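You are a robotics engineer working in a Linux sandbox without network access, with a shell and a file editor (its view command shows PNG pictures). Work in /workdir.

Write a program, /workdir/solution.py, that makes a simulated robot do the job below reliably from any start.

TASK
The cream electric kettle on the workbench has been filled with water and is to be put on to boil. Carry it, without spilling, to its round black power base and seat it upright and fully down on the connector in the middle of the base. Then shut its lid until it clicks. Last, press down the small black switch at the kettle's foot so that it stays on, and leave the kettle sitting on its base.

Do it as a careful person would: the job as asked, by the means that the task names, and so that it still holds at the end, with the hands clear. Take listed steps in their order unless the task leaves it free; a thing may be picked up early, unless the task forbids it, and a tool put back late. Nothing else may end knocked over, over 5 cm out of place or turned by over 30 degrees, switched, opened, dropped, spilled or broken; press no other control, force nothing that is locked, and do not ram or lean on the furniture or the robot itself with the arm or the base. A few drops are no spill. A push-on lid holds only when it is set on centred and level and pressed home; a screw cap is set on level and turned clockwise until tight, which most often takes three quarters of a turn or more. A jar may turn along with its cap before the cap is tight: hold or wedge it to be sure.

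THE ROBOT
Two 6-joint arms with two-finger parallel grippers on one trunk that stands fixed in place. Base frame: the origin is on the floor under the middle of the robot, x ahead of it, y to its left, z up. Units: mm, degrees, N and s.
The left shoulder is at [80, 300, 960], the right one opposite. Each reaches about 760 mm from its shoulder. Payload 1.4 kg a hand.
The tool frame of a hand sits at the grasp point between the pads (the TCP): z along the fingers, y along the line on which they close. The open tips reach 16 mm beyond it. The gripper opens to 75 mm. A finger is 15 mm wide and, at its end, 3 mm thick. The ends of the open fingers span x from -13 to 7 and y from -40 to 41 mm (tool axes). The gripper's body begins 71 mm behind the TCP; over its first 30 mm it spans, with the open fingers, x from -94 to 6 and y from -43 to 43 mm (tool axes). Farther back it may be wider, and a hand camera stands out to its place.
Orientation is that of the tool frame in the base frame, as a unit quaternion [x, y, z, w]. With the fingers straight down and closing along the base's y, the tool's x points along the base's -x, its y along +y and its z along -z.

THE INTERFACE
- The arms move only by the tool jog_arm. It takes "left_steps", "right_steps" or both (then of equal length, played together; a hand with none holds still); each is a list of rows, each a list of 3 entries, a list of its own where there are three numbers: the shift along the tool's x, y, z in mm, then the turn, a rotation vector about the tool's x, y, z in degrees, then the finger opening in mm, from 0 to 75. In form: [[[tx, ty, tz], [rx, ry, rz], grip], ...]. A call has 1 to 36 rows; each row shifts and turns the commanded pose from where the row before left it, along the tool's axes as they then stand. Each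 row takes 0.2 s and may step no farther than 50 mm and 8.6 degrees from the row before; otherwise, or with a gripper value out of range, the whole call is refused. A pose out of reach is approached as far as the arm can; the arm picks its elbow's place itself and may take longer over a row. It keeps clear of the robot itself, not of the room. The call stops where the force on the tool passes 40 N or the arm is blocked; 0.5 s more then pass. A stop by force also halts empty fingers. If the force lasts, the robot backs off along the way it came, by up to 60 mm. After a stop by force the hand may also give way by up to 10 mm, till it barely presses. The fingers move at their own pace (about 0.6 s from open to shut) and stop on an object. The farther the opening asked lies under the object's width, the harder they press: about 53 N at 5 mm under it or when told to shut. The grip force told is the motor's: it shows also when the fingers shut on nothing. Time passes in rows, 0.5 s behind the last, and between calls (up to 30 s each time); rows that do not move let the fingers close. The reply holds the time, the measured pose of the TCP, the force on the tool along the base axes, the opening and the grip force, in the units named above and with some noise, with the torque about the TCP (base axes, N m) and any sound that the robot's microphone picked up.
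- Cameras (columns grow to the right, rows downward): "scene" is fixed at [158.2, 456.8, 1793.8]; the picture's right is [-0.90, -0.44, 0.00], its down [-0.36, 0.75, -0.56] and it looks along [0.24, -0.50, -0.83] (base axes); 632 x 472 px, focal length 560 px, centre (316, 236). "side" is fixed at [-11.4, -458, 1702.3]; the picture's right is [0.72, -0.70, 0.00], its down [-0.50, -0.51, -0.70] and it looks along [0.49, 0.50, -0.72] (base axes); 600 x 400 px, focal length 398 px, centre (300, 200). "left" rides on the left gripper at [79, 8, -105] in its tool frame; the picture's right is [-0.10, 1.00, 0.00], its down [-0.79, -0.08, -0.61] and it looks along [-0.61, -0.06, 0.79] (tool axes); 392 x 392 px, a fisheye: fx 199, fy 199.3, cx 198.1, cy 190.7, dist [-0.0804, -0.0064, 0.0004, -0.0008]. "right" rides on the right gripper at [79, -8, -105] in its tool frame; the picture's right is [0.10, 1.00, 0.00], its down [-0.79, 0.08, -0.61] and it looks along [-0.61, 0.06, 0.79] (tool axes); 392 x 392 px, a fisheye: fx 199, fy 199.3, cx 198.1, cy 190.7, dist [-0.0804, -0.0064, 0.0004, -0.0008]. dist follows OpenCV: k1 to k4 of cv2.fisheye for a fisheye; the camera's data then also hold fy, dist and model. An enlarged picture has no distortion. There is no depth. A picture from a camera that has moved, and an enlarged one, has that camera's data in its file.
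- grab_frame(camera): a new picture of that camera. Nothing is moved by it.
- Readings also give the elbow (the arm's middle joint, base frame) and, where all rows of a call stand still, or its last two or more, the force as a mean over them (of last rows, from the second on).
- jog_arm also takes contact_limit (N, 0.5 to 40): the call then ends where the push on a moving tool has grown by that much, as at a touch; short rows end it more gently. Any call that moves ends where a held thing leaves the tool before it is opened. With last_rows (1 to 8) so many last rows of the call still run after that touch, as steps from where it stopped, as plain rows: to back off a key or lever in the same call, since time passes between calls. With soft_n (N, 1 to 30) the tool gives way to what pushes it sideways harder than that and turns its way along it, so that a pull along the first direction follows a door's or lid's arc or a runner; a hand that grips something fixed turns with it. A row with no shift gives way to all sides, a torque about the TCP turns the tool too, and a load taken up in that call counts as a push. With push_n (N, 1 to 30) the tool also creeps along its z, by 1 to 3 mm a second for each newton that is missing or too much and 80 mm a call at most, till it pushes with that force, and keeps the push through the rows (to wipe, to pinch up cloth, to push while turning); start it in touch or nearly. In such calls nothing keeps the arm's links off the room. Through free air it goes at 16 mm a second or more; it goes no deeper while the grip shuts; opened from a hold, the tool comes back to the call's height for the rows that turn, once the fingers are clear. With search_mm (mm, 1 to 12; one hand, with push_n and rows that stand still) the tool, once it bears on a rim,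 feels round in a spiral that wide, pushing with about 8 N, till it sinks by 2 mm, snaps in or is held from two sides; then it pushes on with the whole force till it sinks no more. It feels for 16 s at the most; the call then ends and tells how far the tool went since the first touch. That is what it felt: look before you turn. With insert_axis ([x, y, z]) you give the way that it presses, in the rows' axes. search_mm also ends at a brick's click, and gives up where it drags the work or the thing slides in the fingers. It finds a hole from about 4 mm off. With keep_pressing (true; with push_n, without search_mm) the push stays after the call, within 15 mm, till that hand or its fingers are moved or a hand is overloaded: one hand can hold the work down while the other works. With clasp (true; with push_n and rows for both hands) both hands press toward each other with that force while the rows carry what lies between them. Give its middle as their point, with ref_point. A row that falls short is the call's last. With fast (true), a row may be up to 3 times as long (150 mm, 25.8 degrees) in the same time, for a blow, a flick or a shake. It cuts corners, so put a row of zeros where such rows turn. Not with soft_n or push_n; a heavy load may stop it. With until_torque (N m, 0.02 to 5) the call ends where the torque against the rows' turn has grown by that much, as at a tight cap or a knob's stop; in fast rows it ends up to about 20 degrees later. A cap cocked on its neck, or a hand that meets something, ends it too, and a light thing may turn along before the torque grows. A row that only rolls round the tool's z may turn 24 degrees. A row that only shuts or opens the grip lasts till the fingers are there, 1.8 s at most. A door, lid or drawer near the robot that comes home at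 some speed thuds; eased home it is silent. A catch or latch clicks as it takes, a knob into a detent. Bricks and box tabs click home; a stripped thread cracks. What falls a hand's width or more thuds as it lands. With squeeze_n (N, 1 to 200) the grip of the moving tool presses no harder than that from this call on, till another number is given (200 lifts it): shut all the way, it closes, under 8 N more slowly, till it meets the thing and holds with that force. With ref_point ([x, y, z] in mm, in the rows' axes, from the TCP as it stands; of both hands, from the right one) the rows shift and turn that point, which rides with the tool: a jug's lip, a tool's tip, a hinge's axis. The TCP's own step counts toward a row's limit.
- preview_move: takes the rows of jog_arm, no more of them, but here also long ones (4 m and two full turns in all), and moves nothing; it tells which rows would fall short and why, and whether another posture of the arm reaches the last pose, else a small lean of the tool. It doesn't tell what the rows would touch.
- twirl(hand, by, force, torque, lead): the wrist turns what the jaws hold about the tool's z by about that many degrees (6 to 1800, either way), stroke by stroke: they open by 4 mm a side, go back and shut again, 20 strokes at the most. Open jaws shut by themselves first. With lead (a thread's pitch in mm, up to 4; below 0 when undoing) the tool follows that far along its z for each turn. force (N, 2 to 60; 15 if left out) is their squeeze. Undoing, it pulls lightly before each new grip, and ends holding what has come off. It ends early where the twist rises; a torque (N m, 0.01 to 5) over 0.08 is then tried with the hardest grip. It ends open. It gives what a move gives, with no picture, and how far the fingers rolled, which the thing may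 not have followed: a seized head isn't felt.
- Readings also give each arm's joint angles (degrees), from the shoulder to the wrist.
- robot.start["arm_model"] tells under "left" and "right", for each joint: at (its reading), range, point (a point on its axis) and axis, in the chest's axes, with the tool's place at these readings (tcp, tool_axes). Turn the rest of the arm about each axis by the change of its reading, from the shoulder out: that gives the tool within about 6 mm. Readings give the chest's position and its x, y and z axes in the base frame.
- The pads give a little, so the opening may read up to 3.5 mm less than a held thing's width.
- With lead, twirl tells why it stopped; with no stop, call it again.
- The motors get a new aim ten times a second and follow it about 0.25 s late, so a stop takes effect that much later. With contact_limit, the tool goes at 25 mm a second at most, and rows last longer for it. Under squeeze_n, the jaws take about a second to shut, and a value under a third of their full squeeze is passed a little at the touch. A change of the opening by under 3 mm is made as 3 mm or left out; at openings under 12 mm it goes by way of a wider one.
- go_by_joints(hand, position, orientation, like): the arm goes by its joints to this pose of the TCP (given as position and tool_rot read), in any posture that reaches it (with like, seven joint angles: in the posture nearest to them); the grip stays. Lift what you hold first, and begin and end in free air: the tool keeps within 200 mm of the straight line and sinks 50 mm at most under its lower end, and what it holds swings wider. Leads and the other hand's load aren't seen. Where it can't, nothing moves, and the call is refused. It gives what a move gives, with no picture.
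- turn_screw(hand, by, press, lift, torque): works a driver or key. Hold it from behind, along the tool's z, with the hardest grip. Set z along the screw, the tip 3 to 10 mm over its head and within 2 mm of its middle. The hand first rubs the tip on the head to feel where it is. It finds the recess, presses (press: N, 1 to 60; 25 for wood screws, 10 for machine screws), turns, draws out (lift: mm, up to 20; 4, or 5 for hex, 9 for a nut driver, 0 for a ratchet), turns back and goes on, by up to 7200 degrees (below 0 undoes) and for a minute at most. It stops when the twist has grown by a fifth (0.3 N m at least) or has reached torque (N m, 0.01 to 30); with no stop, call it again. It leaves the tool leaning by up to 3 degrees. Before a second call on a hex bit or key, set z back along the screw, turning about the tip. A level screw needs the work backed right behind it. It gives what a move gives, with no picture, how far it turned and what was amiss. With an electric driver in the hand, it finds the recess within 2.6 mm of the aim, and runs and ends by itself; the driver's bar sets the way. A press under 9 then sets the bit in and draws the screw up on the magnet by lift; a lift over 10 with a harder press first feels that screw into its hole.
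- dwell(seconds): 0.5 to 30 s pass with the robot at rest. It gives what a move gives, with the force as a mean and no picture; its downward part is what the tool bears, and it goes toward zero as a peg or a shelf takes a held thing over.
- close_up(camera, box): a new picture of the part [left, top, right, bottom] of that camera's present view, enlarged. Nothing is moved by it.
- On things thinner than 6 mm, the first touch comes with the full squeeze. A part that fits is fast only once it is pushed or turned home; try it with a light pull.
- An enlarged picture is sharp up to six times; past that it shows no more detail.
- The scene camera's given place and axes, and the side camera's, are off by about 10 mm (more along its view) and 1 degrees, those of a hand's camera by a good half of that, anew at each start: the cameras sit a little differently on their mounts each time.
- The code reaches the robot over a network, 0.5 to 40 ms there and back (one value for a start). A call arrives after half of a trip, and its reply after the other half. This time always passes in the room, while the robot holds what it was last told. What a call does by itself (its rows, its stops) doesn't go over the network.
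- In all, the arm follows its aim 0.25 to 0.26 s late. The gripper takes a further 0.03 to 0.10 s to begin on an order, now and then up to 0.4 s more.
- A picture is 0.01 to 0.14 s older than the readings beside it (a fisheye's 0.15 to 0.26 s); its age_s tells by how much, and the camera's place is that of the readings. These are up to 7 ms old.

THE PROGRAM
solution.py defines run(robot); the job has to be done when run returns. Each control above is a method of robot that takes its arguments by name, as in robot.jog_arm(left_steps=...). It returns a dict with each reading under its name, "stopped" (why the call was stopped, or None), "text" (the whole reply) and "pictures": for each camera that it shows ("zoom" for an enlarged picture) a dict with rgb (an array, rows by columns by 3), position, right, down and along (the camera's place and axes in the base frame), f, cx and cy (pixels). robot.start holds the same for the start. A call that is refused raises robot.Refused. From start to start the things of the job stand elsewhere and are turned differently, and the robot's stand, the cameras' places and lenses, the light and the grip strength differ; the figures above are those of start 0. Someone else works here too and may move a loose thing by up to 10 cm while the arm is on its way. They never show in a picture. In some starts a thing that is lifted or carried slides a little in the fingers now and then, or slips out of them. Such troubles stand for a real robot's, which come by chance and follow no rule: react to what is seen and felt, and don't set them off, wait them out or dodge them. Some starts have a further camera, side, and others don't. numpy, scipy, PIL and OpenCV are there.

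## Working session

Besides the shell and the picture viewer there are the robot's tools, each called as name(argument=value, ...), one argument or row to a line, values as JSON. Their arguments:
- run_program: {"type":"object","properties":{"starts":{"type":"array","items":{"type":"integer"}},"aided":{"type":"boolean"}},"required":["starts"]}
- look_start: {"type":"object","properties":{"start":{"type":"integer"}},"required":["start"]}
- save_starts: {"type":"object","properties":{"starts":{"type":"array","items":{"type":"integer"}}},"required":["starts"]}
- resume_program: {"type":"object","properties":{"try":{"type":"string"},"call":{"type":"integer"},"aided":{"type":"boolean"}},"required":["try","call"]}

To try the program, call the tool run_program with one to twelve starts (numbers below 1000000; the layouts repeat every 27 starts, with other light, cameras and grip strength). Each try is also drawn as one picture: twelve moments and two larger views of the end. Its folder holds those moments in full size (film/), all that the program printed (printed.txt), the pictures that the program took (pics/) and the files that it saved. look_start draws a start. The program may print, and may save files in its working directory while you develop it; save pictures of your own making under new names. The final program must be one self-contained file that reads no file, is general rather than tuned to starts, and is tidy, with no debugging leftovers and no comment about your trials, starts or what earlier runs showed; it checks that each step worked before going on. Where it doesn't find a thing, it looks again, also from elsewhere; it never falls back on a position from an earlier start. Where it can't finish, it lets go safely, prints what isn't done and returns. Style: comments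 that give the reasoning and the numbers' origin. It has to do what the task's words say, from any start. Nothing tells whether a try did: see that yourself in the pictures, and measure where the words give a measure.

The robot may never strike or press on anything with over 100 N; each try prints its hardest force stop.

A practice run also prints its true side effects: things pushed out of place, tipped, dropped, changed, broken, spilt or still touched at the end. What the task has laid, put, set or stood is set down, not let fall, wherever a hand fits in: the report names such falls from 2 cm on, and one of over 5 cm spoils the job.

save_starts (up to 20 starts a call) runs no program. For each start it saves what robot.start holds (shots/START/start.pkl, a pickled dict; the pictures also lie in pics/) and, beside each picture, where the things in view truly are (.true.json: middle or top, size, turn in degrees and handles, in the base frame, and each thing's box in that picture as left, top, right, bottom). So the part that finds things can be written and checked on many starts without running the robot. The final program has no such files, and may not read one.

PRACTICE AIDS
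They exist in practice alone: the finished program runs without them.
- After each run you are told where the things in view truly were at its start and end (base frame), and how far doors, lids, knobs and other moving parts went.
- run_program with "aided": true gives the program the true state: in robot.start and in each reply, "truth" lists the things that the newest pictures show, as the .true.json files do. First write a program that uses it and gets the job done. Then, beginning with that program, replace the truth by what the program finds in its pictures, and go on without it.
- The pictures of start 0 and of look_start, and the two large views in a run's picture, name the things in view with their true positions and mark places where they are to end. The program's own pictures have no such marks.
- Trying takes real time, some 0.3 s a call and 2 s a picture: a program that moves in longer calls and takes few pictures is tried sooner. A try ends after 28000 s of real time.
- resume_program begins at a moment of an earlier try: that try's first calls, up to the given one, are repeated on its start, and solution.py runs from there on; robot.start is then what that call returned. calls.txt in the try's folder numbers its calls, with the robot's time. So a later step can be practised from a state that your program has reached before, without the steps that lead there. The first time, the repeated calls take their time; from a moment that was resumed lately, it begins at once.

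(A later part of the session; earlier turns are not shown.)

run_program(
  starts=[3044,3045,3047,3048,3050,48213,170777,305119,612404,990031],
)

```text
start 3044: the program ran to its end; ended at 140 s after 150 calls; force stops 1, the hardest at 40 N; side effects: none; picture: runs/032_start3044/film.png
truly, at the start (base frame, mm): kettle middle [544.0, 72.0, 950.0], turned -152.0 degrees; kettle base top [592.0, -146.0, 869.0], turned 94.0 degrees; kettle lid middle [525.0, 61.0, 1108.0], turned to 81.9 degrees (shut 0.0, open 82.0); kettle switch middle [477.0, 145.0, 874.0], turned to -0.0 degrees (shut 0.0, open 14.0); plastic sheet middle [456.0, 316.0, 853.0], turned -86.0 degrees; blister mould middle [447.0, 460.0, 856.0], turned -86.0 degrees; radio volume knob middle [529.0, -473.0, 908.0], turned to 0.0 degrees (shut 0.0, open 270.0); radio middle [577.0, -418.0, 948.0], turned -86.0 degrees; scenery drawer middle [545.0, 241.0, 717.0], slid to 0.0 (shut 0.0, open 330.0); kettle base middle [592.0, -146.0, 864.0], turned -86.0 degrees; tea drawer middle [580.0, -288.0, 717.0], slid to 0.0 (shut 0.0, open 330.0); radio tuning knob middle [532.0, -520.0, 908.0], turned to 0.0 degrees (shut 0.0, open 270.0); vacuum former middle [716.0, 333.0, 898.0], turned -86.0 degrees; filament spool middle [446.0, 626.0, 885.0], turned 124.0 degrees; battery charger volts knob middle [725.0, -326.0, 930.0], turned to 0.0 degrees (shut 0.0, open 270.0); battery charger power button middle [731.0, -321.0, 883.0], slid to -0.0 (shut 0.0, open 2.0)
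truly, at the end (base frame, mm): kettle middle [560.0, -149.0, 966.0], turned -175.0 degrees; kettle base top [592.0, -146.0, 869.0], turned 94.0 degrees; kettle lid middle [588.0, -147.0, 1067.0], turned to -0.0 degrees (shut 0.0, open 82.0); kettle switch middle [528.0, -56.0, 881.0], turned to 14.0 degrees (shut 0.0, open 14.0); plastic sheet middle [456.0, 316.0, 853.0], turned -86.0 degrees; radio middle [577.0, -418.0, 948.0], turned -86.0 degrees; blister mould middle [447.0, 460.0, 856.0], turned -86.0 degrees; radio volume knob middle [529.0, -473.0, 908.0], turned to 0.0 degrees (shut 0.0, open 270.0); vacuum former vacuum key middle [608.0, 266.0, 894.0], slid to -0.0 (shut 0.0, open 3.0); vacuum former power switch middle [598.0, 415.0, 894.0], turned to -12.0 degrees (shut -12.0, open 12.0); radio tuning knob middle [532.0, -520.0, 908.0], turned to 0.0 degrees (shut 0.0, open 270.0); kettle base middle [592.0, -146.0, 864.0], turned -86.0 degrees
truly, parts that move: kettle lid turns from 0 (shut) to 82 (open) degrees: 81.9 at the start, -0 to 81.9 on the way, -0 at the end; kettle switch turns from 0 (shut) to 14 (open) degrees: -0 at the start, -0 to 14 on the way, 14 at the end; radio volume knob turns from 0 (shut) to 270 (open) degrees: 0 at the start, 0 to 0 on the way, 0 at the end; scenery drawer slides from 0 (shut) to 330 (open) mm: 0 at the start, 0 to 0 on the way, 0 at the end; tea drawer slides from 0 (shut) to 330 (open) mm: 0 at the start, 0 to 0 on the way, 0 at the end; radio tuning knob turns from 0 (shut) to 270 (open) degrees: 0 at the start, 0 to 0 on the way, 0 at the end; battery charger volts knob turns from 0 (shut) to 270 (open) degrees: 0 at the start, 0 to 0 on the way, 0 at the end; battery charger power button slides from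 0 (shut) to 2 (open) mm: -0 at the start, -0 to -0 on the way, -0 at the end
The kettle sits on its base, shut and switched on.

start 3045: the program ran to its end; ended at 139 s after 149 calls; force stops 0; side effects: none; picture: runs/032_start3045/film.png
truly, at the start (base frame, mm): kettle middle [574.0, 98.0, 965.0], turned -90.0 degrees; kettle base top [618.0, -158.0, 884.0], turned -6.0 degrees; kettle lid middle [575.0, 76.0, 1124.0], turned to 81.9 degrees (shut 0.0, open 82.0); kettle switch middle [478.0, 74.0, 889.0], turned to -0.0 degrees (shut 0.0, open 14.0); plastic sheet middle [508.0, 339.0, 868.0], turned -90.0 degrees; blister mould middle [508.0, 484.0, 871.0], turned -90.0 degrees; scenery drawer middle [592.0, 260.0, 732.0], slid to 0.0 (shut 0.0, open 330.0); radio volume knob middle [533.0, -453.0, 923.0], turned to 0.0 degrees (shut 0.0, open 270.0); vacuum former power switch middle [656.0, 430.0, 909.0], turned to -12.0 degrees (shut -12.0, open 12.0); radio middle [584.0, -400.0, 963.0], turned -90.0 degrees; radio tuning knob middle [533.0, -499.0, 923.0], turned to 0.0 degrees (shut 0.0, open 270.0); tea drawer middle [595.0, -270.0, 732.0], slid to 0.0 (shut 0.0, open 330.0); kettle base middle [618.0, -158.0, 879.0], turned 174.0 degrees; filament spool middle [517.0, 649.0, 900.0], turned 120.0 degrees; vacuum former middle [768.0, 340.0, 913.0], turned -90.0 degrees; vacuum former lid middle [781.0, 341.0, 980.0], turned to -0.0 degrees (shut 0.0, open 100.0)
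truly, at the end (base frame, mm): kettle middle [588.0, -166.0, 981.0], turned -165.0 degrees; kettle lid middle [615.0, -159.0, 1082.0], turned to -0.0 degrees (shut 0.0, open 82.0); kettle switch middle [541.0, -80.0, 896.0], turned to 14.0 degrees (shut 0.0, open 14.0); plastic sheet middle [508.0, 339.0, 868.0], turned -90.0 degrees; radio middle [584.0, -400.0, 963.0], turned -90.0 degrees; radio volume knob middle [533.0, -453.0, 923.0], turned to 0.0 degrees (shut 0.0, open 270.0); radio tuning knob middle [533.0, -499.0, 923.0], turned to 0.0 degrees (shut 0.0, open 270.0); blister mould middle [508.0, 484.0, 871.0], turned -90.0 degrees; vacuum former vacuum key middle [657.0, 280.0, 909.0], slid to -0.0 (shut 0.0, open 3.0); vacuum former power switch middle [656.0, 430.0, 909.0], turned to -12.0 degrees (shut -12.0, open 12.0); kettle base middle [618.0, -158.0, 879.0], turned 174.0 degrees
truly, parts that move: kettle lid turns from 0 (shut) to 82 (open) degrees: 81.9 at the start, -0 to 81.9 on the way, -0 at the end; kettle switch turns from 0 (shut) to 14 (open) degrees: -0 at the start, -0 to 14 on the way, 14 at the end; scenery drawer slides from 0 (shut) to 330 (open) mm: 0 at the start, 0 to 0 on the way, 0 at the end; radio volume knob turns from 0 (shut) to 270 (open) degrees: 0 at the start, 0 to 0 on the way, 0 at the end; vacuum former power switch turns from -12 (shut) to 12 (open) degrees: -12 at the start, -12 to -12 on the way, -12 at the end; radio tuning knob turns from 0 (shut) to 270 (open) degrees: 0 at the start, 0 to 0 on the way, 0 at the end; tea drawer slides from 0 (shut) to 330 (open) mm: 0 at the start, 0 to 0 on the way, 0 at the end; vacuum former lid turns from 0 (shut) to 100 (open) degrees: -0 at the start, -0 to -0 on the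 way, -0 at the end
The kettle sits on its base, shut and switched on.

start 3047: the program ran to its end; ended at 142 s after 156 calls; force stops 0; side effects: none; picture: runs/032_start3047/film.png
truly, at the start (base frame, mm): kettle middle [547.0, 44.0, 961.0], turned -87.0 degrees; kettle base top [613.0, -208.0, 880.0], turned -171.0 degrees; kettle lid middle [548.0, 22.0, 1120.0], turned to 81.9 degrees (shut 0.0, open 82.0); kettle switch middle [452.0, 14.0, 886.0], turned to -0.0 degrees (shut 0.0, open 14.0); plastic sheet middle [468.0, 281.0, 865.0], turned -87.0 degrees; blister mould middle [459.0, 426.0, 867.0], turned -87.0 degrees; vacuum former power switch middle [610.0, 379.0, 905.0], turned to -12.0 degrees (shut -12.0, open 12.0); vacuum former vacuum key middle [619.0, 230.0, 905.0], slid to -0.0 (shut 0.0, open 3.0); kettle base middle [613.0, -208.0, 875.0], turned 9.0 degrees; scenery drawer middle [556.0, 206.0, 728.0], slid to 0.0 (shut 0.0, open 330.0); radio middle [583.0, -454.0, 960.0], turned -87.0 degrees; tea drawer middle [587.0, -323.0, 728.0], slid to 0.0 (shut 0.0, open 330.0); radio volume knob middle [535.0, -509.0, 919.0], turned to 0.0 degrees (shut 0.0, open 270.0); radio tuning knob middle [537.0, -555.0, 919.0], turned to 0.0 degrees (shut 0.0, open 270.0); filament spool middle [459.0, 591.0, 896.0], turned 123.0 degrees; vacuum former middle [727.0, 296.0, 910.0], turned -87.0 degrees
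truly, at the end (base frame, mm): kettle middle [581.0, -212.0, 977.0], turned -175.0 degrees; kettle base top [613.0, -208.0, 880.0], turned -171.0 degrees; kettle lid middle [608.0, -210.0, 1078.0], turned to -0.0 degrees (shut 0.0, open 82.0); kettle switch middle [548.0, -119.0, 892.0], turned to 14.0 degrees (shut 0.0, open 14.0); plastic sheet middle [468.0, 281.0, 865.0], turned -87.0 degrees; blister mould middle [459.0, 426.0, 867.0], turned -87.0 degrees; radio middle [583.0, -454.0, 960.0], turned -87.0 degrees; vacuum former vacuum key middle [619.0, 230.0, 905.0], slid to -0.0 (shut 0.0, open 3.0); vacuum former power switch middle [610.0, 379.0, 905.0], turned to -12.0 degrees (shut -12.0, open 12.0); radio volume knob middle [535.0, -509.0, 919.0], turned to 0.0 degrees (shut 0.0, open 270.0); kettle base middle [613.0, -208.0, 875.0], turned 9.0 degrees; radio tuning knob middle [537.0, -555.0, 919.0], turned to 0.0 degrees (shut 0.0, open 270.0); filament spool middle [459.0, 591.0, 896.0], turned 123.0 degrees
truly, parts that move: kettle lid turns from 0 (shut) to 82 (open) degrees: 81.9 at the start, -0 to 81.9 on the way, -0 at the end; kettle switch turns from 0 (shut) to 14 (open) degrees: -0 at the start, -0 to 14 on the way, 14 at the end; vacuum former power switch turns from -12 (shut) to 12 (open) degrees: -12 at the start, -12 to -12 on the way, -12 at the end; vacuum former vacuum key slides from 0 (shut) to 3 (open) mm: -0 at the start, -0 to -0 on the way, -0 at the end; scenery drawer slides from 0 (shut) to 330 (open) mm: 0 at the start, 0 to 0 on the way, 0 at the end; tea drawer slides from 0 (shut) to 330 (open) mm: 0 at the start, 0 to 0 on the way, 0 at the end; radio volume knob turns from 0 (shut) to 270 (open) degrees: 0 at the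 start, 0 to 0 on the way, 0 at the end; radio tuning knob turns from 0 (shut) to 270 (open) degrees: 0 at the start, 0 to 0 on the way, 0 at the end
The kettle sits on its base, shut and switched on.

start 3048: the program ran to its end; ended at 148 s after 164 calls; force stops 0; side effects: none; picture: runs/032_start3048/film.png
truly, at the start (base frame, mm): kettle middle [620.0, 99.0, 953.0], turned -97.0 degrees; kettle base top [650.0, -151.0, 872.0], turned -81.0 degrees; kettle lid middle [618.0, 77.0, 1111.0], turned to 81.9 degrees (shut 0.0, open 82.0); kettle switch middle [521.0, 87.0, 877.0], turned to -0.0 degrees (shut 0.0, open 14.0); radio volume knob middle [509.0, -442.0, 911.0], turned to 0.0 degrees (shut 0.0, open 270.0); plastic sheet middle [584.0, 347.0, 856.0], turned -97.0 degrees; radio middle [566.0, -397.0, 951.0], turned -97.0 degrees; radio tuning knob middle [503.0, -488.0, 911.0], turned to 0.0 degrees (shut 0.0, open 270.0); tea drawer middle [594.0, -269.0, 720.0], slid to 0.0 (shut 0.0, open 330.0); blister mould middle [602.0, 491.0, 858.0], turned -97.0 degrees; kettle base middle [650.0, -151.0, 867.0], turned 99.0 degrees; scenery drawer middle [658.0, 257.0, 720.0], slid to 0.0 (shut 0.0, open 330.0); vacuum former vacuum key middle [725.0, 269.0, 897.0], slid to -0.0 (shut 0.0, open 3.0); battery charger volts knob middle [728.0, -333.0, 933.0], turned to 0.0 degrees (shut 0.0, open 270.0); battery charger power button middle [735.0, -330.0, 886.0], slid to -0.0 (shut 0.0, open 2.0); battery charger amps knob middle [718.0, -418.0, 933.0], turned to 0.0 degrees (shut 0.0, open 270.0)
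truly, at the end (base frame, mm): kettle middle [620.0, -154.0, 969.0], turned -175.0 degrees; kettle base top [650.0, -151.0, 872.0], turned -81.0 degrees; kettle lid middle [648.0, -152.0, 1070.0], turned to -0.0 degrees (shut 0.0, open 82.0); kettle switch middle [588.0, -60.0, 884.0], turned to 14.0 degrees (shut 0.0, open 14.0); radio middle [566.0, -397.0, 951.0], turned -97.0 degrees; radio volume knob middle [509.0, -442.0, 911.0], turned to 0.0 degrees (shut 0.0, open 270.0); radio tuning knob middle [503.0, -488.0, 911.0], turned to 0.0 degrees (shut 0.0, open 270.0); plastic sheet middle [584.0, 347.0, 856.0], turned -97.0 degrees
truly, parts that move: kettle lid turns from 0 (shut) to 82 (open) degrees: 81.9 at the start, -0 to 81.9 on the way, -0 at the end; kettle switch turns from 0 (shut) to 14 (open) degrees: -0 at the start, -0 to 14 on the way, 14 at the end; radio volume knob turns from 0 (shut) to 270 (open) degrees: 0 at the start, 0 to 0 on the way, 0 at the end; radio tuning knob turns from 0 (shut) to 270 (open) degrees: 0 at the start, 0 to 0 on the way, 0 at the end; tea drawer slides from 0 (shut) to 330 (open) mm: 0 at the start, 0 to 0 on the way, 0 at the end; scenery drawer slides from 0 (shut) to 330 (open) mm: 0 at the start, 0 to 0 on the way, 0 at the end; vacuum former vacuum key slides from 0 (shut) to 3 (open) mm: -0 at the start, -0 to -0 on the way, -0 at the end; battery charger volts knob turns from 0 (shut) to 270 (open) degrees: 0 at the start, 0 to 0 on the way, 0 at the end
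The kettle sits on its base, shut and switched on.

start 3050: the program ran to its end; ended at 134 s after 135 calls; force stops 0; side effects: none; picture: runs/032_start3050/film.png
truly, at the start (base frame, mm): kettle middle [509.0, 40.0, 954.0], turned -170.0 degrees; kettle base top [529.0, -186.0, 873.0], turned 94.0 degrees; kettle lid middle [487.0, 36.0, 1112.0], turned to 81.9 degrees (shut 0.0, open 82.0); kettle switch middle [469.0, 131.0, 878.0], turned to -0.0 degrees (shut 0.0, open 14.0); plastic sheet middle [512.0, 307.0, 857.0], turned -93.0 degrees; kettle base middle [529.0, -186.0, 868.0], turned -86.0 degrees; blister mould middle [520.0, 452.0, 860.0], turned -93.0 degrees; radio middle [548.0, -436.0, 952.0], turned -93.0 degrees; radio volume knob middle [495.0, -485.0, 912.0], turned to 0.0 degrees (shut 0.0, open 270.0); tea drawer middle [567.0, -307.0, 721.0], slid to 0.0 (shut 0.0, open 330.0); radio tuning knob middle [492.0, -532.0, 912.0], turned to 0.0 degrees (shut 0.0, open 270.0); scenery drawer middle [592.0, 223.0, 721.0], slid to 0.0 (shut 0.0, open 330.0); vacuum former vacuum key middle [658.0, 240.0, 898.0], slid to -0.0 (shut 0.0, open 3.0); vacuum former power switch middle [665.0, 389.0, 898.0], turned to -12.0 degrees (shut -12.0, open 12.0); battery charger volts knob middle [706.0, -361.0, 934.0], turned to 0.0 degrees (shut 0.0, open 270.0); filament spool middle [538.0, 616.0, 889.0], turned 117.0 degrees
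truly, at the end (base frame, mm): kettle middle [495.0, -189.0, 970.0], turned -176.0 degrees; kettle base top [529.0, -186.0, 873.0], turned 94.0 degrees; kettle lid middle [523.0, -187.0, 1071.0], turned to -0.0 degrees (shut 0.0, open 82.0); kettle switch middle [464.0, -95.0, 885.0], turned to 14.0 degrees (shut 0.0, open 14.0); radio middle [548.0, -436.0, 952.0], turned -93.0 degrees; plastic sheet middle [512.0, 307.0, 857.0], turned -93.0 degrees; radio volume knob middle [495.0, -485.0, 912.0], turned to 0.0 degrees (shut 0.0, open 270.0); kettle base middle [529.0, -186.0, 868.0], turned -86.0 degrees; radio tuning knob middle [492.0, -532.0, 912.0], turned to 0.0 degrees (shut 0.0, open 270.0); blister mould middle [520.0, 452.0, 860.0], turned -93.0 degrees; vacuum former vacuum key middle [658.0, 240.0, 898.0], slid to -0.0 (shut 0.0, open 3.0)
truly, parts that move: kettle lid turns from 0 (shut) to 82 (open) degrees: 81.9 at the start, -0 to 82 on the way, -0 at the end; kettle switch turns from 0 (shut) to 14 (open) degrees: -0 at the start, -0 to 14 on the way, 14 at the end; radio volume knob turns from 0 (shut) to 270 (open) degrees: 0 at the start, 0 to 0 on the way, 0 at the end; tea drawer slides from 0 (shut) to 330 (open) mm: 0 at the start, 0 to 0 on the way, 0 at the end; radio tuning knob turns from 0 (shut) to 270 (open) degrees: 0 at the start, 0 to 0 on the way, 0 at the end; scenery drawer slides from 0 (shut) to 330 (open) mm: 0 at the start, 0 to 0 on the way, 0 at the end; vacuum former vacuum key slides from 0 (shut) to 3 (open) mm: -0 at the start, -0 to -0 on the way, -0 at the end; vacuum former power switch turns from -12 (shut) to 12 (open) degrees: -12 at the start, -12 to -12 on the way, -12 at the end
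The kettle sits on its base, shut and switched on.

start 48213: the program ran to its end; ended at 137 s after 141 calls; force stops 0; side effects: none; picture: runs/032_start48213/film.png
truly, at the start (base frame, mm): kettle middle [487.0, 19.0, 948.0], turned -143.0 degrees; kettle base top [500.0, -245.0, 867.0], turned -100.0 degrees; kettle lid middle [470.0, 5.0, 1106.0], turned to 81.9 degrees (shut 0.0, open 82.0); kettle switch middle [410.0, 81.0, 872.0], turned to -0.0 degrees (shut 0.0, open 14.0); plastic sheet middle [511.0, 232.0, 851.0], turned -97.0 degrees; blister mould middle [528.0, 376.0, 853.0], turned -97.0 degrees; kettle base middle [500.0, -245.0, 862.0], turned 80.0 degrees; radio middle [492.0, -511.0, 946.0], turned -97.0 degrees; tea drawer middle [520.0, -383.0, 715.0], slid to 0.0 (shut 0.0, open 330.0); radio volume knob middle [435.0, -556.0, 906.0], turned to 0.0 degrees (shut 0.0, open 270.0); filament spool middle [558.0, 539.0, 883.0], turned 113.0 degrees; scenery drawer middle [584.0, 143.0, 715.0], slid to 0.0 (shut 0.0, open 330.0); radio tuning knob middle [429.0, -603.0, 906.0], turned to 0.0 degrees (shut 0.0, open 270.0); battery charger volts knob middle [655.0, -448.0, 928.0], turned to 0.0 degrees (shut 0.0, open 270.0); vacuum former middle [769.0, 201.0, 896.0], turned -97.0 degrees; vacuum former lid middle [781.0, 199.0, 962.0], turned to -0.0 degrees (shut 0.0, open 100.0)
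truly, at the end (base frame, mm): kettle middle [468.0, -246.0, 964.0], turned -175.0 degrees; kettle base top [500.0, -245.0, 867.0], turned -100.0 degrees; kettle lid middle [496.0, -245.0, 1065.0], turned to -0.0 degrees (shut 0.0, open 82.0); kettle switch middle [436.0, -153.0, 879.0], turned to 14.0 degrees (shut 0.0, open 14.0); kettle base middle [500.0, -245.0, 862.0], turned 80.0 degrees; radio middle [492.0, -511.0, 946.0], turned -97.0 degrees; plastic sheet middle [511.0, 232.0, 851.0], turned -97.0 degrees; blister mould middle [528.0, 376.0, 853.0], turned -97.0 degrees; radio tuning knob middle [429.0, -603.0, 906.0], turned to 0.0 degrees (shut 0.0, open 270.0); battery charger volts knob middle [655.0, -448.0, 928.0], turned to 0.0 degrees (shut 0.0, open 270.0); vacuum former power switch middle [669.0, 304.0, 892.0], turned to -12.0 degrees (shut -12.0, open 12.0)
truly, parts that move: kettle lid turns from 0 (shut) to 82 (open) degrees: 81.9 at the start, -0 to 81.9 on the way, -0 at the end; kettle switch turns from 0 (shut) to 14 (open) degrees: -0 at the start, -0 to 14 on the way, 14 at the end; tea drawer slides from 0 (shut) to 330 (open) mm: 0 at the start, 0 to 0 on the way, 0 at the end; radio volume knob turns from 0 (shut) to 270 (open) degrees: 0 at the start, 0 to 0 on the way, 0 at the end; scenery drawer slides from 0 (shut) to 330 (open) mm: 0 at the start, 0 to 0 on the way, 0 at the end; radio tuning knob turns from 0 (shut) to 270 (open) degrees: 0 at the start, 0 to 0 on the way, 0 at the end; battery charger volts knob turns from 0 (shut) to 270 (open) degrees: 0 at the start, 0 to 0 on the way, 0 at the end; vacuum former lid turns from 0 (shut) to 100 (open) degrees: -0 at the start, -0 to -0 on the way, -0 at the end
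The kettle sits on its base, shut and switched on.

start 170777: the program ran to its end; ended at 142 s after 147 calls; force stops 0; side effects: none; picture: runs/032_start170777/film.png
truly, at the start (base frame, mm): kettle middle [636.0, 106.0, 951.0], turned -93.0 degrees; kettle base top [655.0, -137.0, 869.0], turned 98.0 degrees; kettle lid middle [635.0, 84.0, 1109.0], turned to 81.9 degrees (shut 0.0, open 82.0); kettle switch middle [538.0, 88.0, 875.0], turned to -0.0 degrees (shut 0.0, open 14.0); plastic sheet middle [585.0, 351.0, 854.0], turned -93.0 degrees; radio volume knob middle [558.0, -441.0, 908.0], turned to 0.0 degrees (shut 0.0, open 270.0); radio middle [613.0, -392.0, 949.0], turned -93.0 degrees; radio tuning knob middle [555.0, -488.0, 908.0], turned to 0.0 degrees (shut 0.0, open 270.0); blister mould middle [594.0, 496.0, 856.0], turned -93.0 degrees; tea drawer middle [632.0, -263.0, 717.0], slid to 0.0 (shut 0.0, open 330.0); kettle base middle [655.0, -137.0, 864.0], turned -82.0 degrees; scenery drawer middle [664.0, 266.0, 717.0], slid to 0.0 (shut 0.0, open 330.0); battery charger volts knob middle [771.0, -319.0, 931.0], turned to 0.0 degrees (shut 0.0, open 270.0); battery charger power button middle [777.0, -315.0, 883.0], slid to -0.0 (shut 0.0, open 2.0); battery charger amps knob middle [766.0, -404.0, 931.0], turned to 0.0 degrees (shut 0.0, open 270.0); filament spool middle [614.0, 660.0, 885.0], turned 117.0 degrees
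truly, at the end (base frame, mm): kettle middle [624.0, -145.0, 967.0], turned -164.0 degrees; kettle base top [655.0, -137.0, 869.0], turned 98.0 degrees; kettle lid middle [651.0, -138.0, 1067.0], turned to -0.0 degrees (shut 0.0, open 82.0); kettle switch middle [576.0, -59.0, 881.0], turned to 14.0 degrees (shut 0.0, open 14.0); radio volume knob middle [558.0, -441.0, 908.0], turned to 0.0 degrees (shut 0.0, open 270.0); radio middle [613.0, -392.0, 949.0], turned -93.0 degrees; plastic sheet middle [585.0, 351.0, 854.0], turned -93.0 degrees; radio tuning knob middle [555.0, -488.0, 908.0], turned to 0.0 degrees (shut 0.0, open 270.0)
truly, parts that move: kettle lid turns from 0 (shut) to 82 (open) degrees: 81.9 at the start, -0 to 81.9 on the way, -0 at the end; kettle switch turns from 0 (shut) to 14 (open) degrees: -0 at the start, -0 to 14 on the way, 14 at the end; radio volume knob turns from 0 (shut) to 270 (open) degrees: 0 at the start, 0 to 0 on the way, 0 at the end; radio tuning knob turns from 0 (shut) to 270 (open) degrees: 0 at the start, 0 to 0 on the way, 0 at the end; tea drawer slides from 0 (shut) to 330 (open) mm: 0 at the start, 0 to 0 on the way, 0 at the end; scenery drawer slides from 0 (shut) to 330 (open) mm: 0 at the start, 0 to 0 on the way, 0 at the end; battery charger volts knob turns from 0 (shut) to 270 (open) degrees: 0 at the start, 0 to 0 on the way, 0 at the end; battery charger power button slides from 0 (shut) to 2 (open) mm: -0 at the start, -0 to -0 on the way, -0 at the end
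The kettle sits on its base, shut and switched on.

start 305119: the program ran to its end; ended at 147 s after 154 calls; force stops 0; side effects: none; picture: runs/032_start305119/film.png
truly, at the start (base frame, mm): kettle middle [570.0, 70.0, 959.0], turned -87.0 degrees; kettle base top [613.0, -172.0, 878.0], turned -93.0 degrees; kettle lid middle [572.0, 48.0, 1118.0], turned to 81.9 degrees (shut 0.0, open 82.0); kettle switch middle [475.0, 41.0, 884.0], turned to -0.0 degrees (shut 0.0, open 14.0); plastic sheet middle [493.0, 308.0, 863.0], turned -87.0 degrees; blister mould middle [486.0, 453.0, 865.0], turned -87.0 degrees; radio volume knob middle [553.0, -482.0, 917.0], turned to 0.0 degrees (shut 0.0, open 270.0); radio middle [602.0, -428.0, 958.0], turned -87.0 degrees; scenery drawer middle [581.0, 232.0, 726.0], slid to 0.0 (shut 0.0, open 330.0); kettle base middle [613.0, -172.0, 873.0], turned 87.0 degrees; vacuum former power switch middle [637.0, 405.0, 903.0], turned to -12.0 degrees (shut -12.0, open 12.0); tea drawer middle [607.0, -297.0, 726.0], slid to 0.0 (shut 0.0, open 330.0); radio tuning knob middle [555.0, -529.0, 917.0], turned to 0.0 degrees (shut 0.0, open 270.0); filament spool middle [488.0, 618.0, 894.0], turned 123.0 degrees; vacuum former middle [753.0, 321.0, 908.0], turned -87.0 degrees; battery charger volts knob middle [751.0, -338.0, 940.0], turned to 0.0 degrees (shut 0.0, open 270.0)
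truly, at the end (base frame, mm): kettle middle [580.0, -176.0, 975.0], turned -175.0 degrees; kettle base top [613.0, -172.0, 878.0], turned -93.0 degrees; kettle lid middle [608.0, -174.0, 1076.0], turned to -0.0 degrees (shut 0.0, open 82.0); kettle switch middle [548.0, -83.0, 890.0], turned to 14.0 degrees (shut 0.0, open 14.0); plastic sheet middle [493.0, 308.0, 863.0], turned -87.0 degrees; blister mould middle [486.0, 453.0, 865.0], turned -87.0 degrees; radio middle [602.0, -428.0, 958.0], turned -87.0 degrees; radio volume knob middle [553.0, -482.0, 917.0], turned to 0.0 degrees (shut 0.0, open 270.0); vacuum former vacuum key middle [645.0, 255.0, 903.0], slid to -0.0 (shut 0.0, open 3.0); radio tuning knob middle [555.0, -529.0, 917.0], turned to 0.0 degrees (shut 0.0, open 270.0); vacuum former power switch middle [637.0, 405.0, 903.0], turned to -12.0 degrees (shut -12.0, open 12.0); kettle base middle [613.0, -172.0, 873.0], turned 87.0 degrees
truly, parts that move: kettle lid turns from 0 (shut) to 82 (open) degrees: 81.9 at the start, -0 to 81.9 on the way, -0 at the end; kettle switch turns from 0 (shut) to 14 (open) degrees: -0 at the start, -0 to 14 on the way, 14 at the end; radio volume knob turns from 0 (shut) to 270 (open) degrees: 0 at the start, 0 to 0 on the way, 0 at the end; scenery drawer slides from 0 (shut) to 330 (open) mm: 0 at the start, 0 to 0 on the way, 0 at the end; vacuum former power switch turns from -12 (shut) to 12 (open) degrees: -12 at the start, -12 to -12 on the way, -12 at the end; tea drawer slides from 0 (shut) to 330 (open) mm: 0 at the start, 0 to 0 on the way, 0 at the end; radio tuning knob turns from 0 (shut) to 270 (open) degrees: 0 at the start, 0 to 0 on the way, 0 at the end; battery charger volts knob turns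 from 0 (shut) to 270 (open) degrees: 0 at the start, 0 to 0 on the way, 0 at the end
The kettle sits on its base, shut and switched on.

start 612404: the program ran to its end; ended at 284 s after 295 calls; force stops 0; side effects: none; picture: runs/032_start612404/film.png
truly, at the start (base frame, mm): kettle middle [557.0, 29.0, 959.0], turned -90.0 degrees; kettle base top [613.0, -220.0, 877.0], turned 176.0 degrees; kettle lid middle [557.0, 8.0, 1117.0], turned to 81.9 degrees (shut 0.0, open 82.0); kettle switch middle [460.0, 6.0, 883.0], turned to -0.0 degrees (shut 0.0, open 14.0); plastic sheet middle [493.0, 271.0, 862.0], turned -90.0 degrees; blister mould middle [493.0, 416.0, 864.0], turned -90.0 degrees; kettle base middle [613.0, -220.0, 872.0], turned -4.0 degrees; radio middle [562.0, -469.0, 957.0], turned -90.0 degrees; tea drawer middle [574.0, -339.0, 726.0], slid to 0.0 (shut 0.0, open 330.0); radio volume knob middle [510.0, -521.0, 917.0], turned to 0.0 degrees (shut 0.0, open 270.0); vacuum former power switch middle [641.0, 361.0, 902.0], turned to -12.0 degrees (shut -12.0, open 12.0); scenery drawer middle [576.0, 191.0, 725.0], slid to 0.0 (shut 0.0, open 330.0); radio tuning knob middle [510.0, -568.0, 917.0], turned to 0.0 degrees (shut 0.0, open 270.0); filament spool middle [504.0, 581.0, 893.0], turned 120.0 degrees; battery charger volts knob middle [716.0, -387.0, 939.0], turned to 0.0 degrees (shut 0.0, open 270.0); battery charger power button middle [722.0, -383.0, 891.0], slid to -0.0 (shut 0.0, open 2.0)
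truly, at the end (base frame, mm): kettle middle [582.0, -203.0, 975.0], turned 150.0 degrees; kettle base top [613.0, -220.0, 877.0], turned 176.0 degrees; kettle lid middle [606.0, -217.0, 1075.0], turned to -0.0 degrees (shut 0.0, open 82.0); kettle switch middle [610.0, -108.0, 889.0], turned to 14.0 degrees (shut 0.0, open 14.0); plastic sheet middle [493.0, 271.0, 862.0], turned -90.0 degrees; blister mould middle [493.0, 416.0, 864.0], turned -90.0 degrees; radio middle [562.0, -469.0, 957.0], turned -90.0 degrees; radio volume knob middle [510.0, -521.0, 917.0], turned to 0.0 degrees (shut 0.0, open 270.0); vacuum former vacuum key middle [641.0, 211.0, 903.0], slid to -0.0 (shut 0.0, open 3.0); vacuum former power switch middle [641.0, 361.0, 902.0], turned to -12.0 degrees (shut -12.0, open 12.0); kettle base middle [613.0, -220.0, 872.0], turned -4.0 degrees; radio tuning knob middle [510.0, -568.0, 917.0], turned to 0.0 degrees (shut 0.0, open 270.0)
truly, parts that move: kettle lid turns from 0 (shut) to 82 (open) degrees: 81.9 at the start, -0 to 82 on the way, -0 at the end; kettle switch turns from 0 (shut) to 14 (open) degrees: -0 at the start, -0 to 14 on the way, 14 at the end; tea drawer slides from 0 (shut) to 330 (open) mm: 0 at the start, 0 to 0 on the way, 0 at the end; radio volume knob turns from 0 (shut) to 270 (open) degrees: 0 at the start, 0 to 0 on the way, 0 at the end; vacuum former power switch turns from -12 (shut) to 12 (open) degrees: -12 at the start, -12 to -12 on the way, -12 at the end; scenery drawer slides from 0 (shut) to 330 (open) mm: 0 at the start, 0 to 0 on the way, 0 at the end; radio tuning knob turns from 0 (shut) to 270 (open) degrees: 0 at the start, 0 to 0 on the way, 0 at the end; battery charger volts knob turns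 from 0 (shut) to 270 (open) degrees: 0 at the start, 0 to 0 on the way, 0 at the end
Setback: the kettle has slid in the fingers
The kettle sits on its base, shut and switched on.

start 990031: the program ran to its end; ended at 205 s after 240 calls; force stops 0; side effects: none; picture: runs/032_start990031/film.png
truly, at the start (base frame, mm): kettle middle [559.0, 36.0, 960.0], turned -89.0 degrees; kettle base top [624.0, -186.0, 879.0], turned 93.0 degrees; kettle lid middle [560.0, 14.0, 1119.0], turned to 81.9 degrees (shut 0.0, open 82.0); kettle switch middle [463.0, 10.0, 885.0], turned to -0.0 degrees (shut 0.0, open 14.0); plastic sheet middle [496.0, 279.0, 864.0], turned -87.0 degrees; blister mould middle [489.0, 423.0, 866.0], turned -87.0 degrees; vacuum former power switch middle [640.0, 376.0, 904.0], turned to -12.0 degrees (shut -12.0, open 12.0); kettle base middle [624.0, -186.0, 874.0], turned -87.0 degrees; scenery drawer middle [583.0, 203.0, 727.0], slid to 0.0 (shut 0.0, open 330.0); radio volume knob middle [555.0, -511.0, 918.0], turned to 0.0 degrees (shut 0.0, open 270.0); radio middle [604.0, -457.0, 959.0], turned -87.0 degrees; tea drawer middle [610.0, -327.0, 727.0], slid to 0.0 (shut 0.0, open 330.0); filament spool middle [491.0, 589.0, 895.0], turned 123.0 degrees; radio tuning knob middle [557.0, -558.0, 918.0], turned to 0.0 degrees (shut 0.0, open 270.0); vacuum former middle [756.0, 291.0, 909.0], turned -87.0 degrees; battery charger volts knob middle [753.0, -367.0, 941.0], turned to 0.0 degrees (shut 0.0, open 270.0)
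truly, at the end (base frame, mm): kettle middle [594.0, -172.0, 976.0], turned 155.0 degrees; kettle base top [624.0, -186.0, 879.0], turned 93.0 degrees; kettle lid middle [619.0, -185.0, 1077.0], turned to -0.0 degrees (shut 0.0, open 82.0); kettle switch middle [614.0, -76.0, 891.0], turned to 14.0 degrees (shut 0.0, open 14.0); plastic sheet middle [496.0, 279.0, 864.0], turned -87.0 degrees; blister mould middle [489.0, 423.0, 866.0], turned -87.0 degrees; radio middle [604.0, -457.0, 959.0], turned -87.0 degrees; vacuum former vacuum key middle [647.0, 226.0, 904.0], slid to -0.0 (shut 0.0, open 3.0); vacuum former power switch middle [640.0, 376.0, 904.0], turned to -12.0 degrees (shut -12.0, open 12.0); radio volume knob middle [555.0, -511.0, 918.0], turned to 0.0 degrees (shut 0.0, open 270.0); filament spool middle [491.0, 589.0, 895.0], turned 123.0 degrees; kettle base middle [624.0, -186.0, 874.0], turned -87.0 degrees
truly, parts that move: kettle lid turns from 0 (shut) to 82 (open) degrees: 81.9 at the start, -0 to 82 on the way, -0 at the end; kettle switch turns from 0 (shut) to 14 (open) degrees: -0 at the start, -0 to 14 on the way, 14 at the end; vacuum former power switch turns from -12 (shut) to 12 (open) degrees: -12 at the start, -12 to -12 on the way, -12 at the end; scenery drawer slides from 0 (shut) to 330 (open) mm: 0 at the start, 0 to 0 on the way, 0 at the end; radio volume knob turns from 0 (shut) to 270 (open) degrees: 0 at the start, 0 to 0 on the way, 0 at the end; tea drawer slides from 0 (shut) to 330 (open) mm: 0 at the start, 0 to 0 on the way, 0 at the end; radio tuning knob turns from 0 (shut) to 270 (open) degrees: 0 at the start, 0 to 0 on the way, 0 at the end; battery charger volts knob turns from 0 (shut) to 270 (open)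 degrees: 0 at the start, 0 to 0 on the way, 0 at the end
The kettle sits on its base, shut and switched on.
```

```bash
cd /workdir && cmp solution.py final_v2.py && echo same && wc -l solution.py && grep -n -i -E "truth|DEBUG|open\(|pickle|imwrite|\.save\(" solution.py; ls runs | grep '^032'; echo; cat runs/032_start3044/printed.txt; echo ----; cat runs/032_start3044/calls.txt | cut -c1-220; echo ----; cat runs/032_start612404/printed.txt; ls runs/032_start3044
```

```text
same
1551 solution.py
032_start170777
032_start3044
032_start3045
032_start3047
032_start3048
032_start3050
032_start305119
032_start48213
032_start612404
032_start990031

The kettle sits on its base, shut and switched on.
----
1 2.0 s jog_arm
2 5.5 s jog_arm
3 5.5 s grab_frame
4 7.4 s jog_arm
5 10.8 s jog_arm
6 10.8 s grab_frame
7 10.8 s grab_frame
8 10.8 s grab_frame
9 10.8 s grab_frame
10 10.8 s grab_frame
11 18.8 s grab_frame
12 18.8 s grab_frame
13 18.8 s close_up
14 18.8 s close_up
15 22.7 s jog_arm
16 26.9 s jog_arm
17 26.9 s grab_frame
18 26.9 s grab_frame
19 26.9 s close_up
20 26.9 s close_up
21 30.2 s jog_arm
22 30.2 s grab_frame
23 30.2 s grab_frame
24 30.2 s close_up
25 30.3 s close_up
26 32.3 s jog_arm
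27 32.3 s grab_frame
28 32.4 s grab_frame
29 32.4 s close_up
30 32.4 s close_up
31 34.3 s jog_arm
32 36.2 s jog_arm
33 36.2 s grab_frame
34 36.2 s grab_frame
35 36.2 s close_up
36 36.2 s close_up
37 38.2 s jog_arm
38 39.1 s jog_arm
39 39.1 s grab_frame
40 39.1 s grab_frame
41 39.1 s close_up
42 39.1 s close_up
43 41.0 s jog_arm
44 41.9 s jog_arm
45 41.9 s grab_frame
46 41.9 s grab_frame
47 41.9 s close_up
48 42.0 s close_up
49 43.6 s jog_arm
50 44.9 s jog_arm
51 44.9 s grab_frame
52 44.9 s grab_frame
53 44.9 s close_up
54 44.9 s close_up
55 48.5 s jog_arm
56 50.7 s jog_arm
57 50.7 s grab_frame
58 50.7 s grab_frame
59 50.7 s close_up
60 50.7 s close_up
61 53.7 s jog_arm
62 53.7 s grab_frame
63 53.7 s grab_frame
64 53.8 s close_up
65 53.8 s close_up
66 56.7 s jog_arm
67 56.7 s grab_frame
68 56.7 s grab_frame
69 56.8 s close_up
70 56.8 s close_up
71 59.7 s jog_arm
72 59.8 s grab_frame
73 59.8 s grab_frame
74 59.8 s close_up
75 59.8 s close_up
76 62.4 s jog_arm
77 62.4 s grab_frame
78 62.4 s grab_frame
79 62.4 s close_up
80 62.4 s close_up
81 65.0 s jog_arm
82 65.0 s grab_frame
83 65.0 s grab_frame
84 65.0 s close_up
85 65.0 s close_up
86 68.0 s jog_arm
87 70.9 s jog_arm
88 70.9 s grab_frame
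89 70.9 s grab_frame
90 71.0 s close_up
91 71.0 s close_up
92 73.5 s jog_arm
93 76.0 s jog_arm
94 76.0 s grab_frame
95 76.0 s grab_frame
96 76.0 s close_up
97 76.0 s close_up
98 82.1 s jog_arm
99 87.1 s jog_arm
100 87.1 s grab_frame
101 87.1 s grab_frame
102 87.2 s close_up
103 87.2 s close_up
104 89.8 s jog_arm
105 95.1 s jog_arm
106 95.1 s grab_frame
107 95.1 s grab_frame
108 95.1 s close_up
109 95.1 s close_up
110 97.1 s jog_arm
111 98.0 s jog_arm
112 99.3 s jog_arm
113 100.6 s jog_arm
114 102.0 s jog_arm
115 103.3 s jog_arm
116 104.6 s jog_arm
117 105.9 s jog_arm
118 108.6 s jog_arm
119 110.9 s jog_arm
120 110.9 s grab_frame
121 111.0 s grab_frame
122 111.0 s close_up
123 111.0 s close_up
124 116.6 s jog_arm
125 116.6 s grab_frame
126 116.7 s grab_frame
127 116.7 s close_up
128 116.7 s close_up
129 119.6 s jog_arm
130 120.5 s jog_arm
131 120.5 s grab_frame
132 120.5 s grab_frame
133 120.6 s close_up
134 120.6 s close_up
135 122.5 s jog_arm
136 123.8 s jog_arm
137 125.2 s jog_arm
138 126.5 s jog_arm
139 127.5 s jog_arm
140 128.2 s go_by_joints
141 129.3 s jog_arm
142 131.2 s jog_arm
143 132.6 s jog_arm
144 133.3 s go_by_joints
145 139.6 s jog_arm
146 140.3 s go_by_joints
147 140.3 s grab_frame
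148 140.3 s grab_frame
149 140.3 s close_up
150 140.3 s close_up
----
Setback: the kettle has slid in the fingers
The kettle sits on its base, shut and switched on.
calls.txt
film
film.png
pics
printed.txt
solution.py
```

View /workdir/runs/032_start612404/film.png

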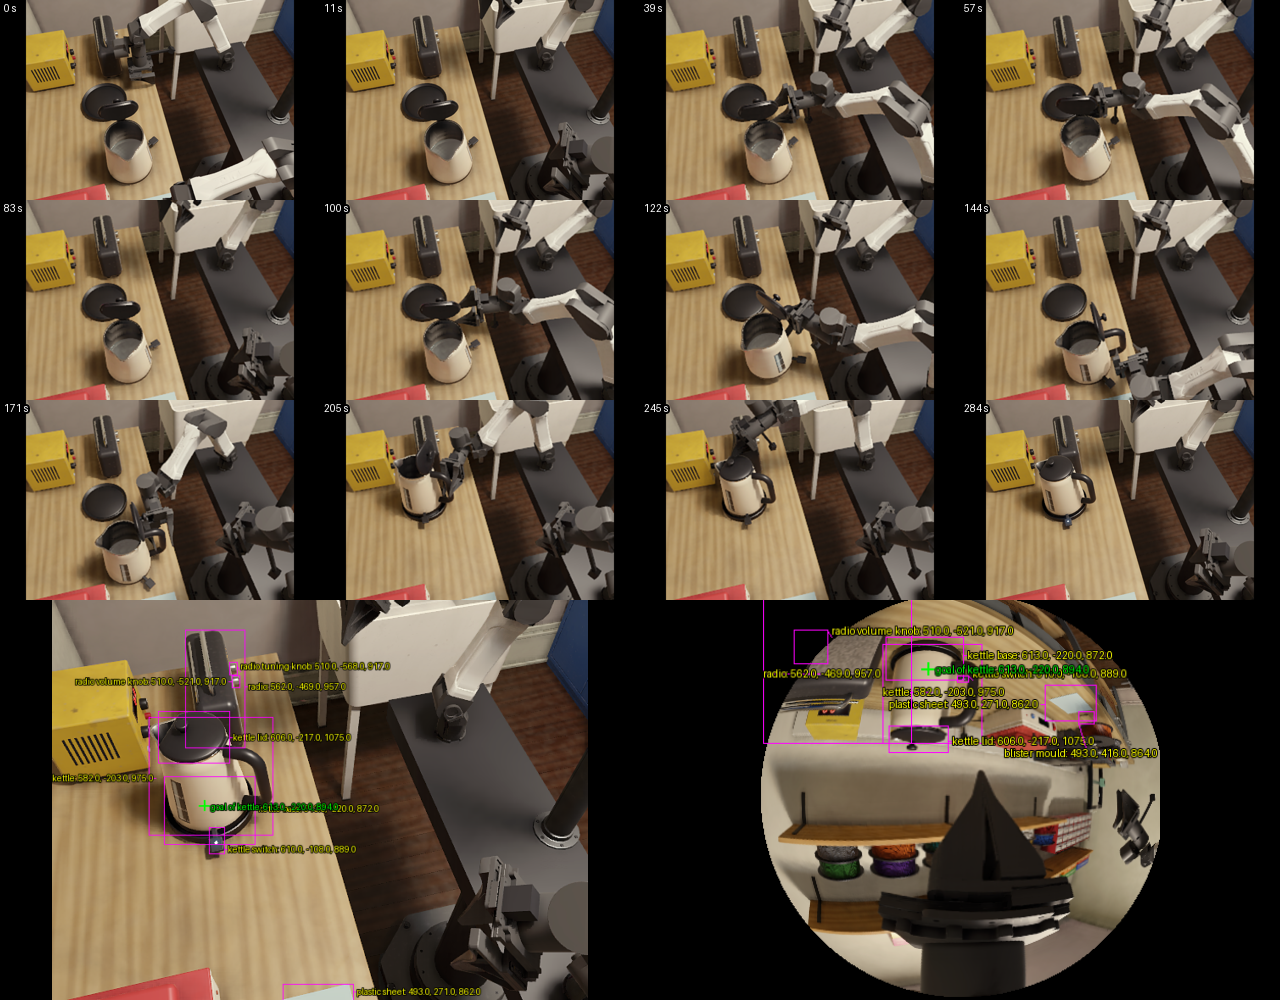

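View /workdir/runs/032_start3044/film.png

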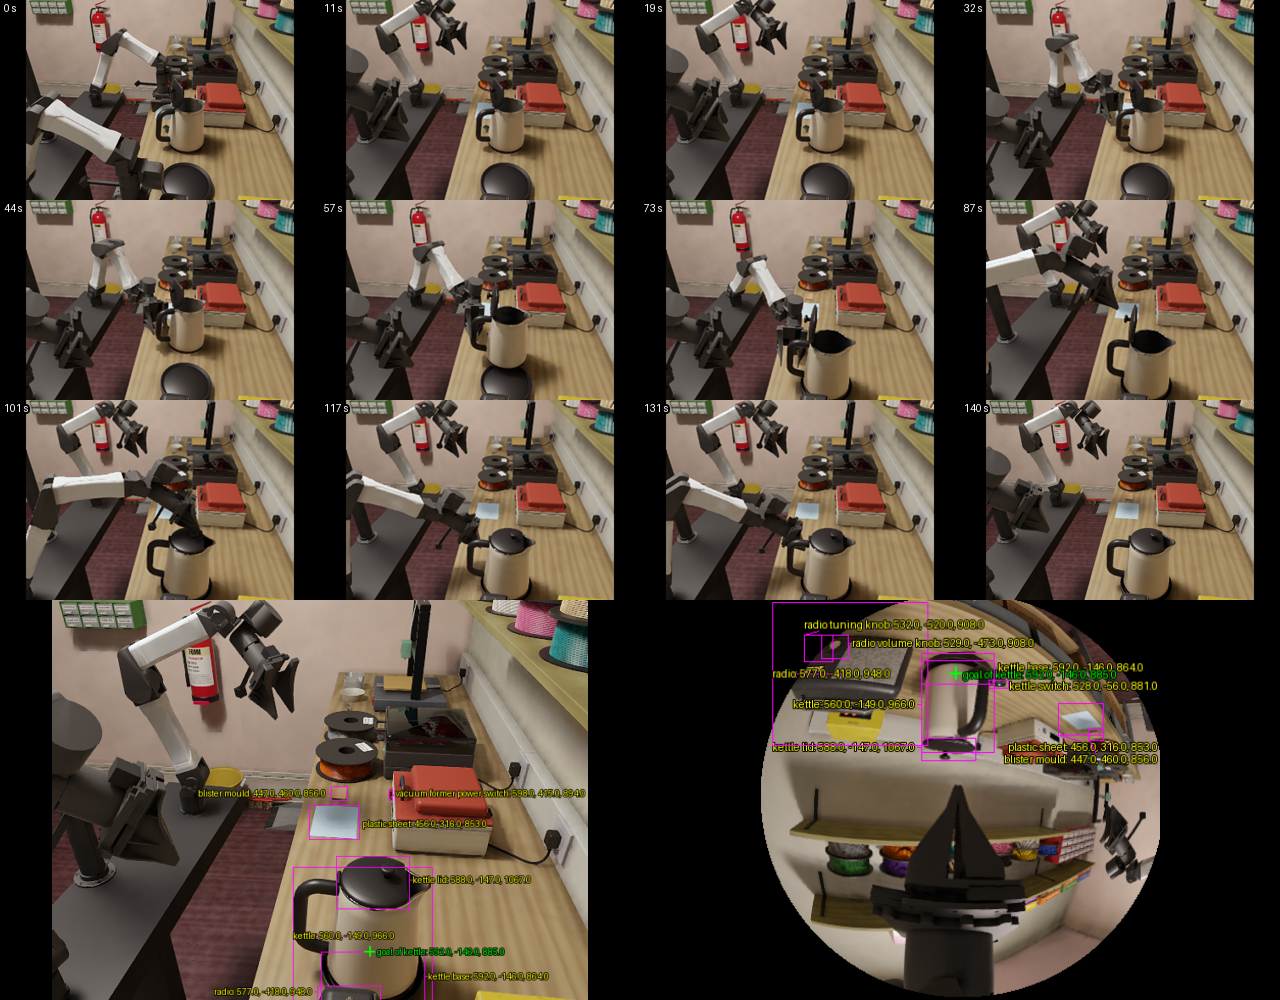

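```bash
cd /workdir && for d in runs/032_*; do echo "$d: $(grep -c go_by_joints $d/calls.txt) go_by_joints; $(tail -1 $d/calls.txt); $(tr '\n' '|' < $d/printed.txt)"; cmp $d/solution.py solution.py; done; grep -n "go_by_joints" -B14 -A10 solution.py | sed -n 1,120p; grep -n -i -E "\b(trial|try [0-9]|start [0-9]|earlier run|in practice|was seen|observed)\b" solution.py
```

```text
runs/032_start170777: 2 go_by_joints; 147 141.7 s close_up; The kettle sits on its base, shut and switched on.|
runs/032_start3044: 3 go_by_joints; 150 140.3 s close_up; The kettle sits on its base, shut and switched on.|
runs/032_start3045: 2 go_by_joints; 149 138.5 s close_up; The kettle sits on its base, shut and switched on.|
runs/032_start3047: 2 go_by_joints; 156 141.8 s close_up; The kettle sits on its base, shut and switched on.|
runs/032_start3048: 2 go_by_joints; 164 148.3 s close_up; The kettle sits on its base, shut and switched on.|
runs/032_start3050: 2 go_by_joints; 135 133.9 s close_up; The kettle sits on its base, shut and switched on.|
runs/032_start305119: 2 go_by_joints; 154 146.6 s close_up; The kettle sits on its base, shut and switched on.|
runs/032_start48213: 2 go_by_joints; 141 137.1 s close_up; The kettle sits on its base, shut and switched on.|
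runs/032_start612404: 4 go_by_joints; 295 284.1 s close_up; Setback: the kettle has slid in the fingers|The kettle sits on its base, shut and switched on.|
runs/032_start990031: 2 go_by_joints; 240 205.4 s close_up; The kettle sits on its base, shut and switched on.|
734-            reply = self.robot.jog_arm(**{self.side + "_steps": rows[first:first + 36]}, **options)
735-            self.read(reply)
736-            self.heard += reply["text"]
737-            if reply["stopped"] or "out of reach" in reply["text"]:
738-                if -self.force @ reply[self.side + "_contact_force"] < self.force @ self.force / 2:
739-                    self.unload()                # it no longer bears what it did
740-                self.halt()
741-                if commands or reply["stopped"]:
742-                    raise Setback(f"the {self.side} arm {reply['stopped'] or 'fell short of its goal'}")
743-
744-    def restate(self, command):
745-        """Names the commanded pose outright: rows only add to it, so a call that ends early loses track of it."""
746-        self.command = command
747-        with suppress(self.robot.Refused):
748:            self.read(self.robot.go_by_joints(
749-                hand=self.side, position=command[:3, 3].tolist(), like=np.insert(self.q, 2, 0).tolist(),
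750-                orientation=Rotation.from_matrix(command[:3, :3]).as_quat().tolist()))
751-
752-    def halt(self):
753-        """Stays where it has got to."""
754-        self.goal, self.lead = self.q, np.zeros(6)
755-        self.restate(self.chain(self.q + self.yielding(self.q, self.force, self.force_at))[0])
756-
757-    def track(self, path, force=None, free=True):
758-        """Leads the joints through a list of angles, a row each, while the force ramps to a new one.
645:        self.unseen = 1.0                        # 0 to 1: how much the hand has done since it was seen
1161:    """A way bent at three corners, by trial and error, to where it costs least."""
```

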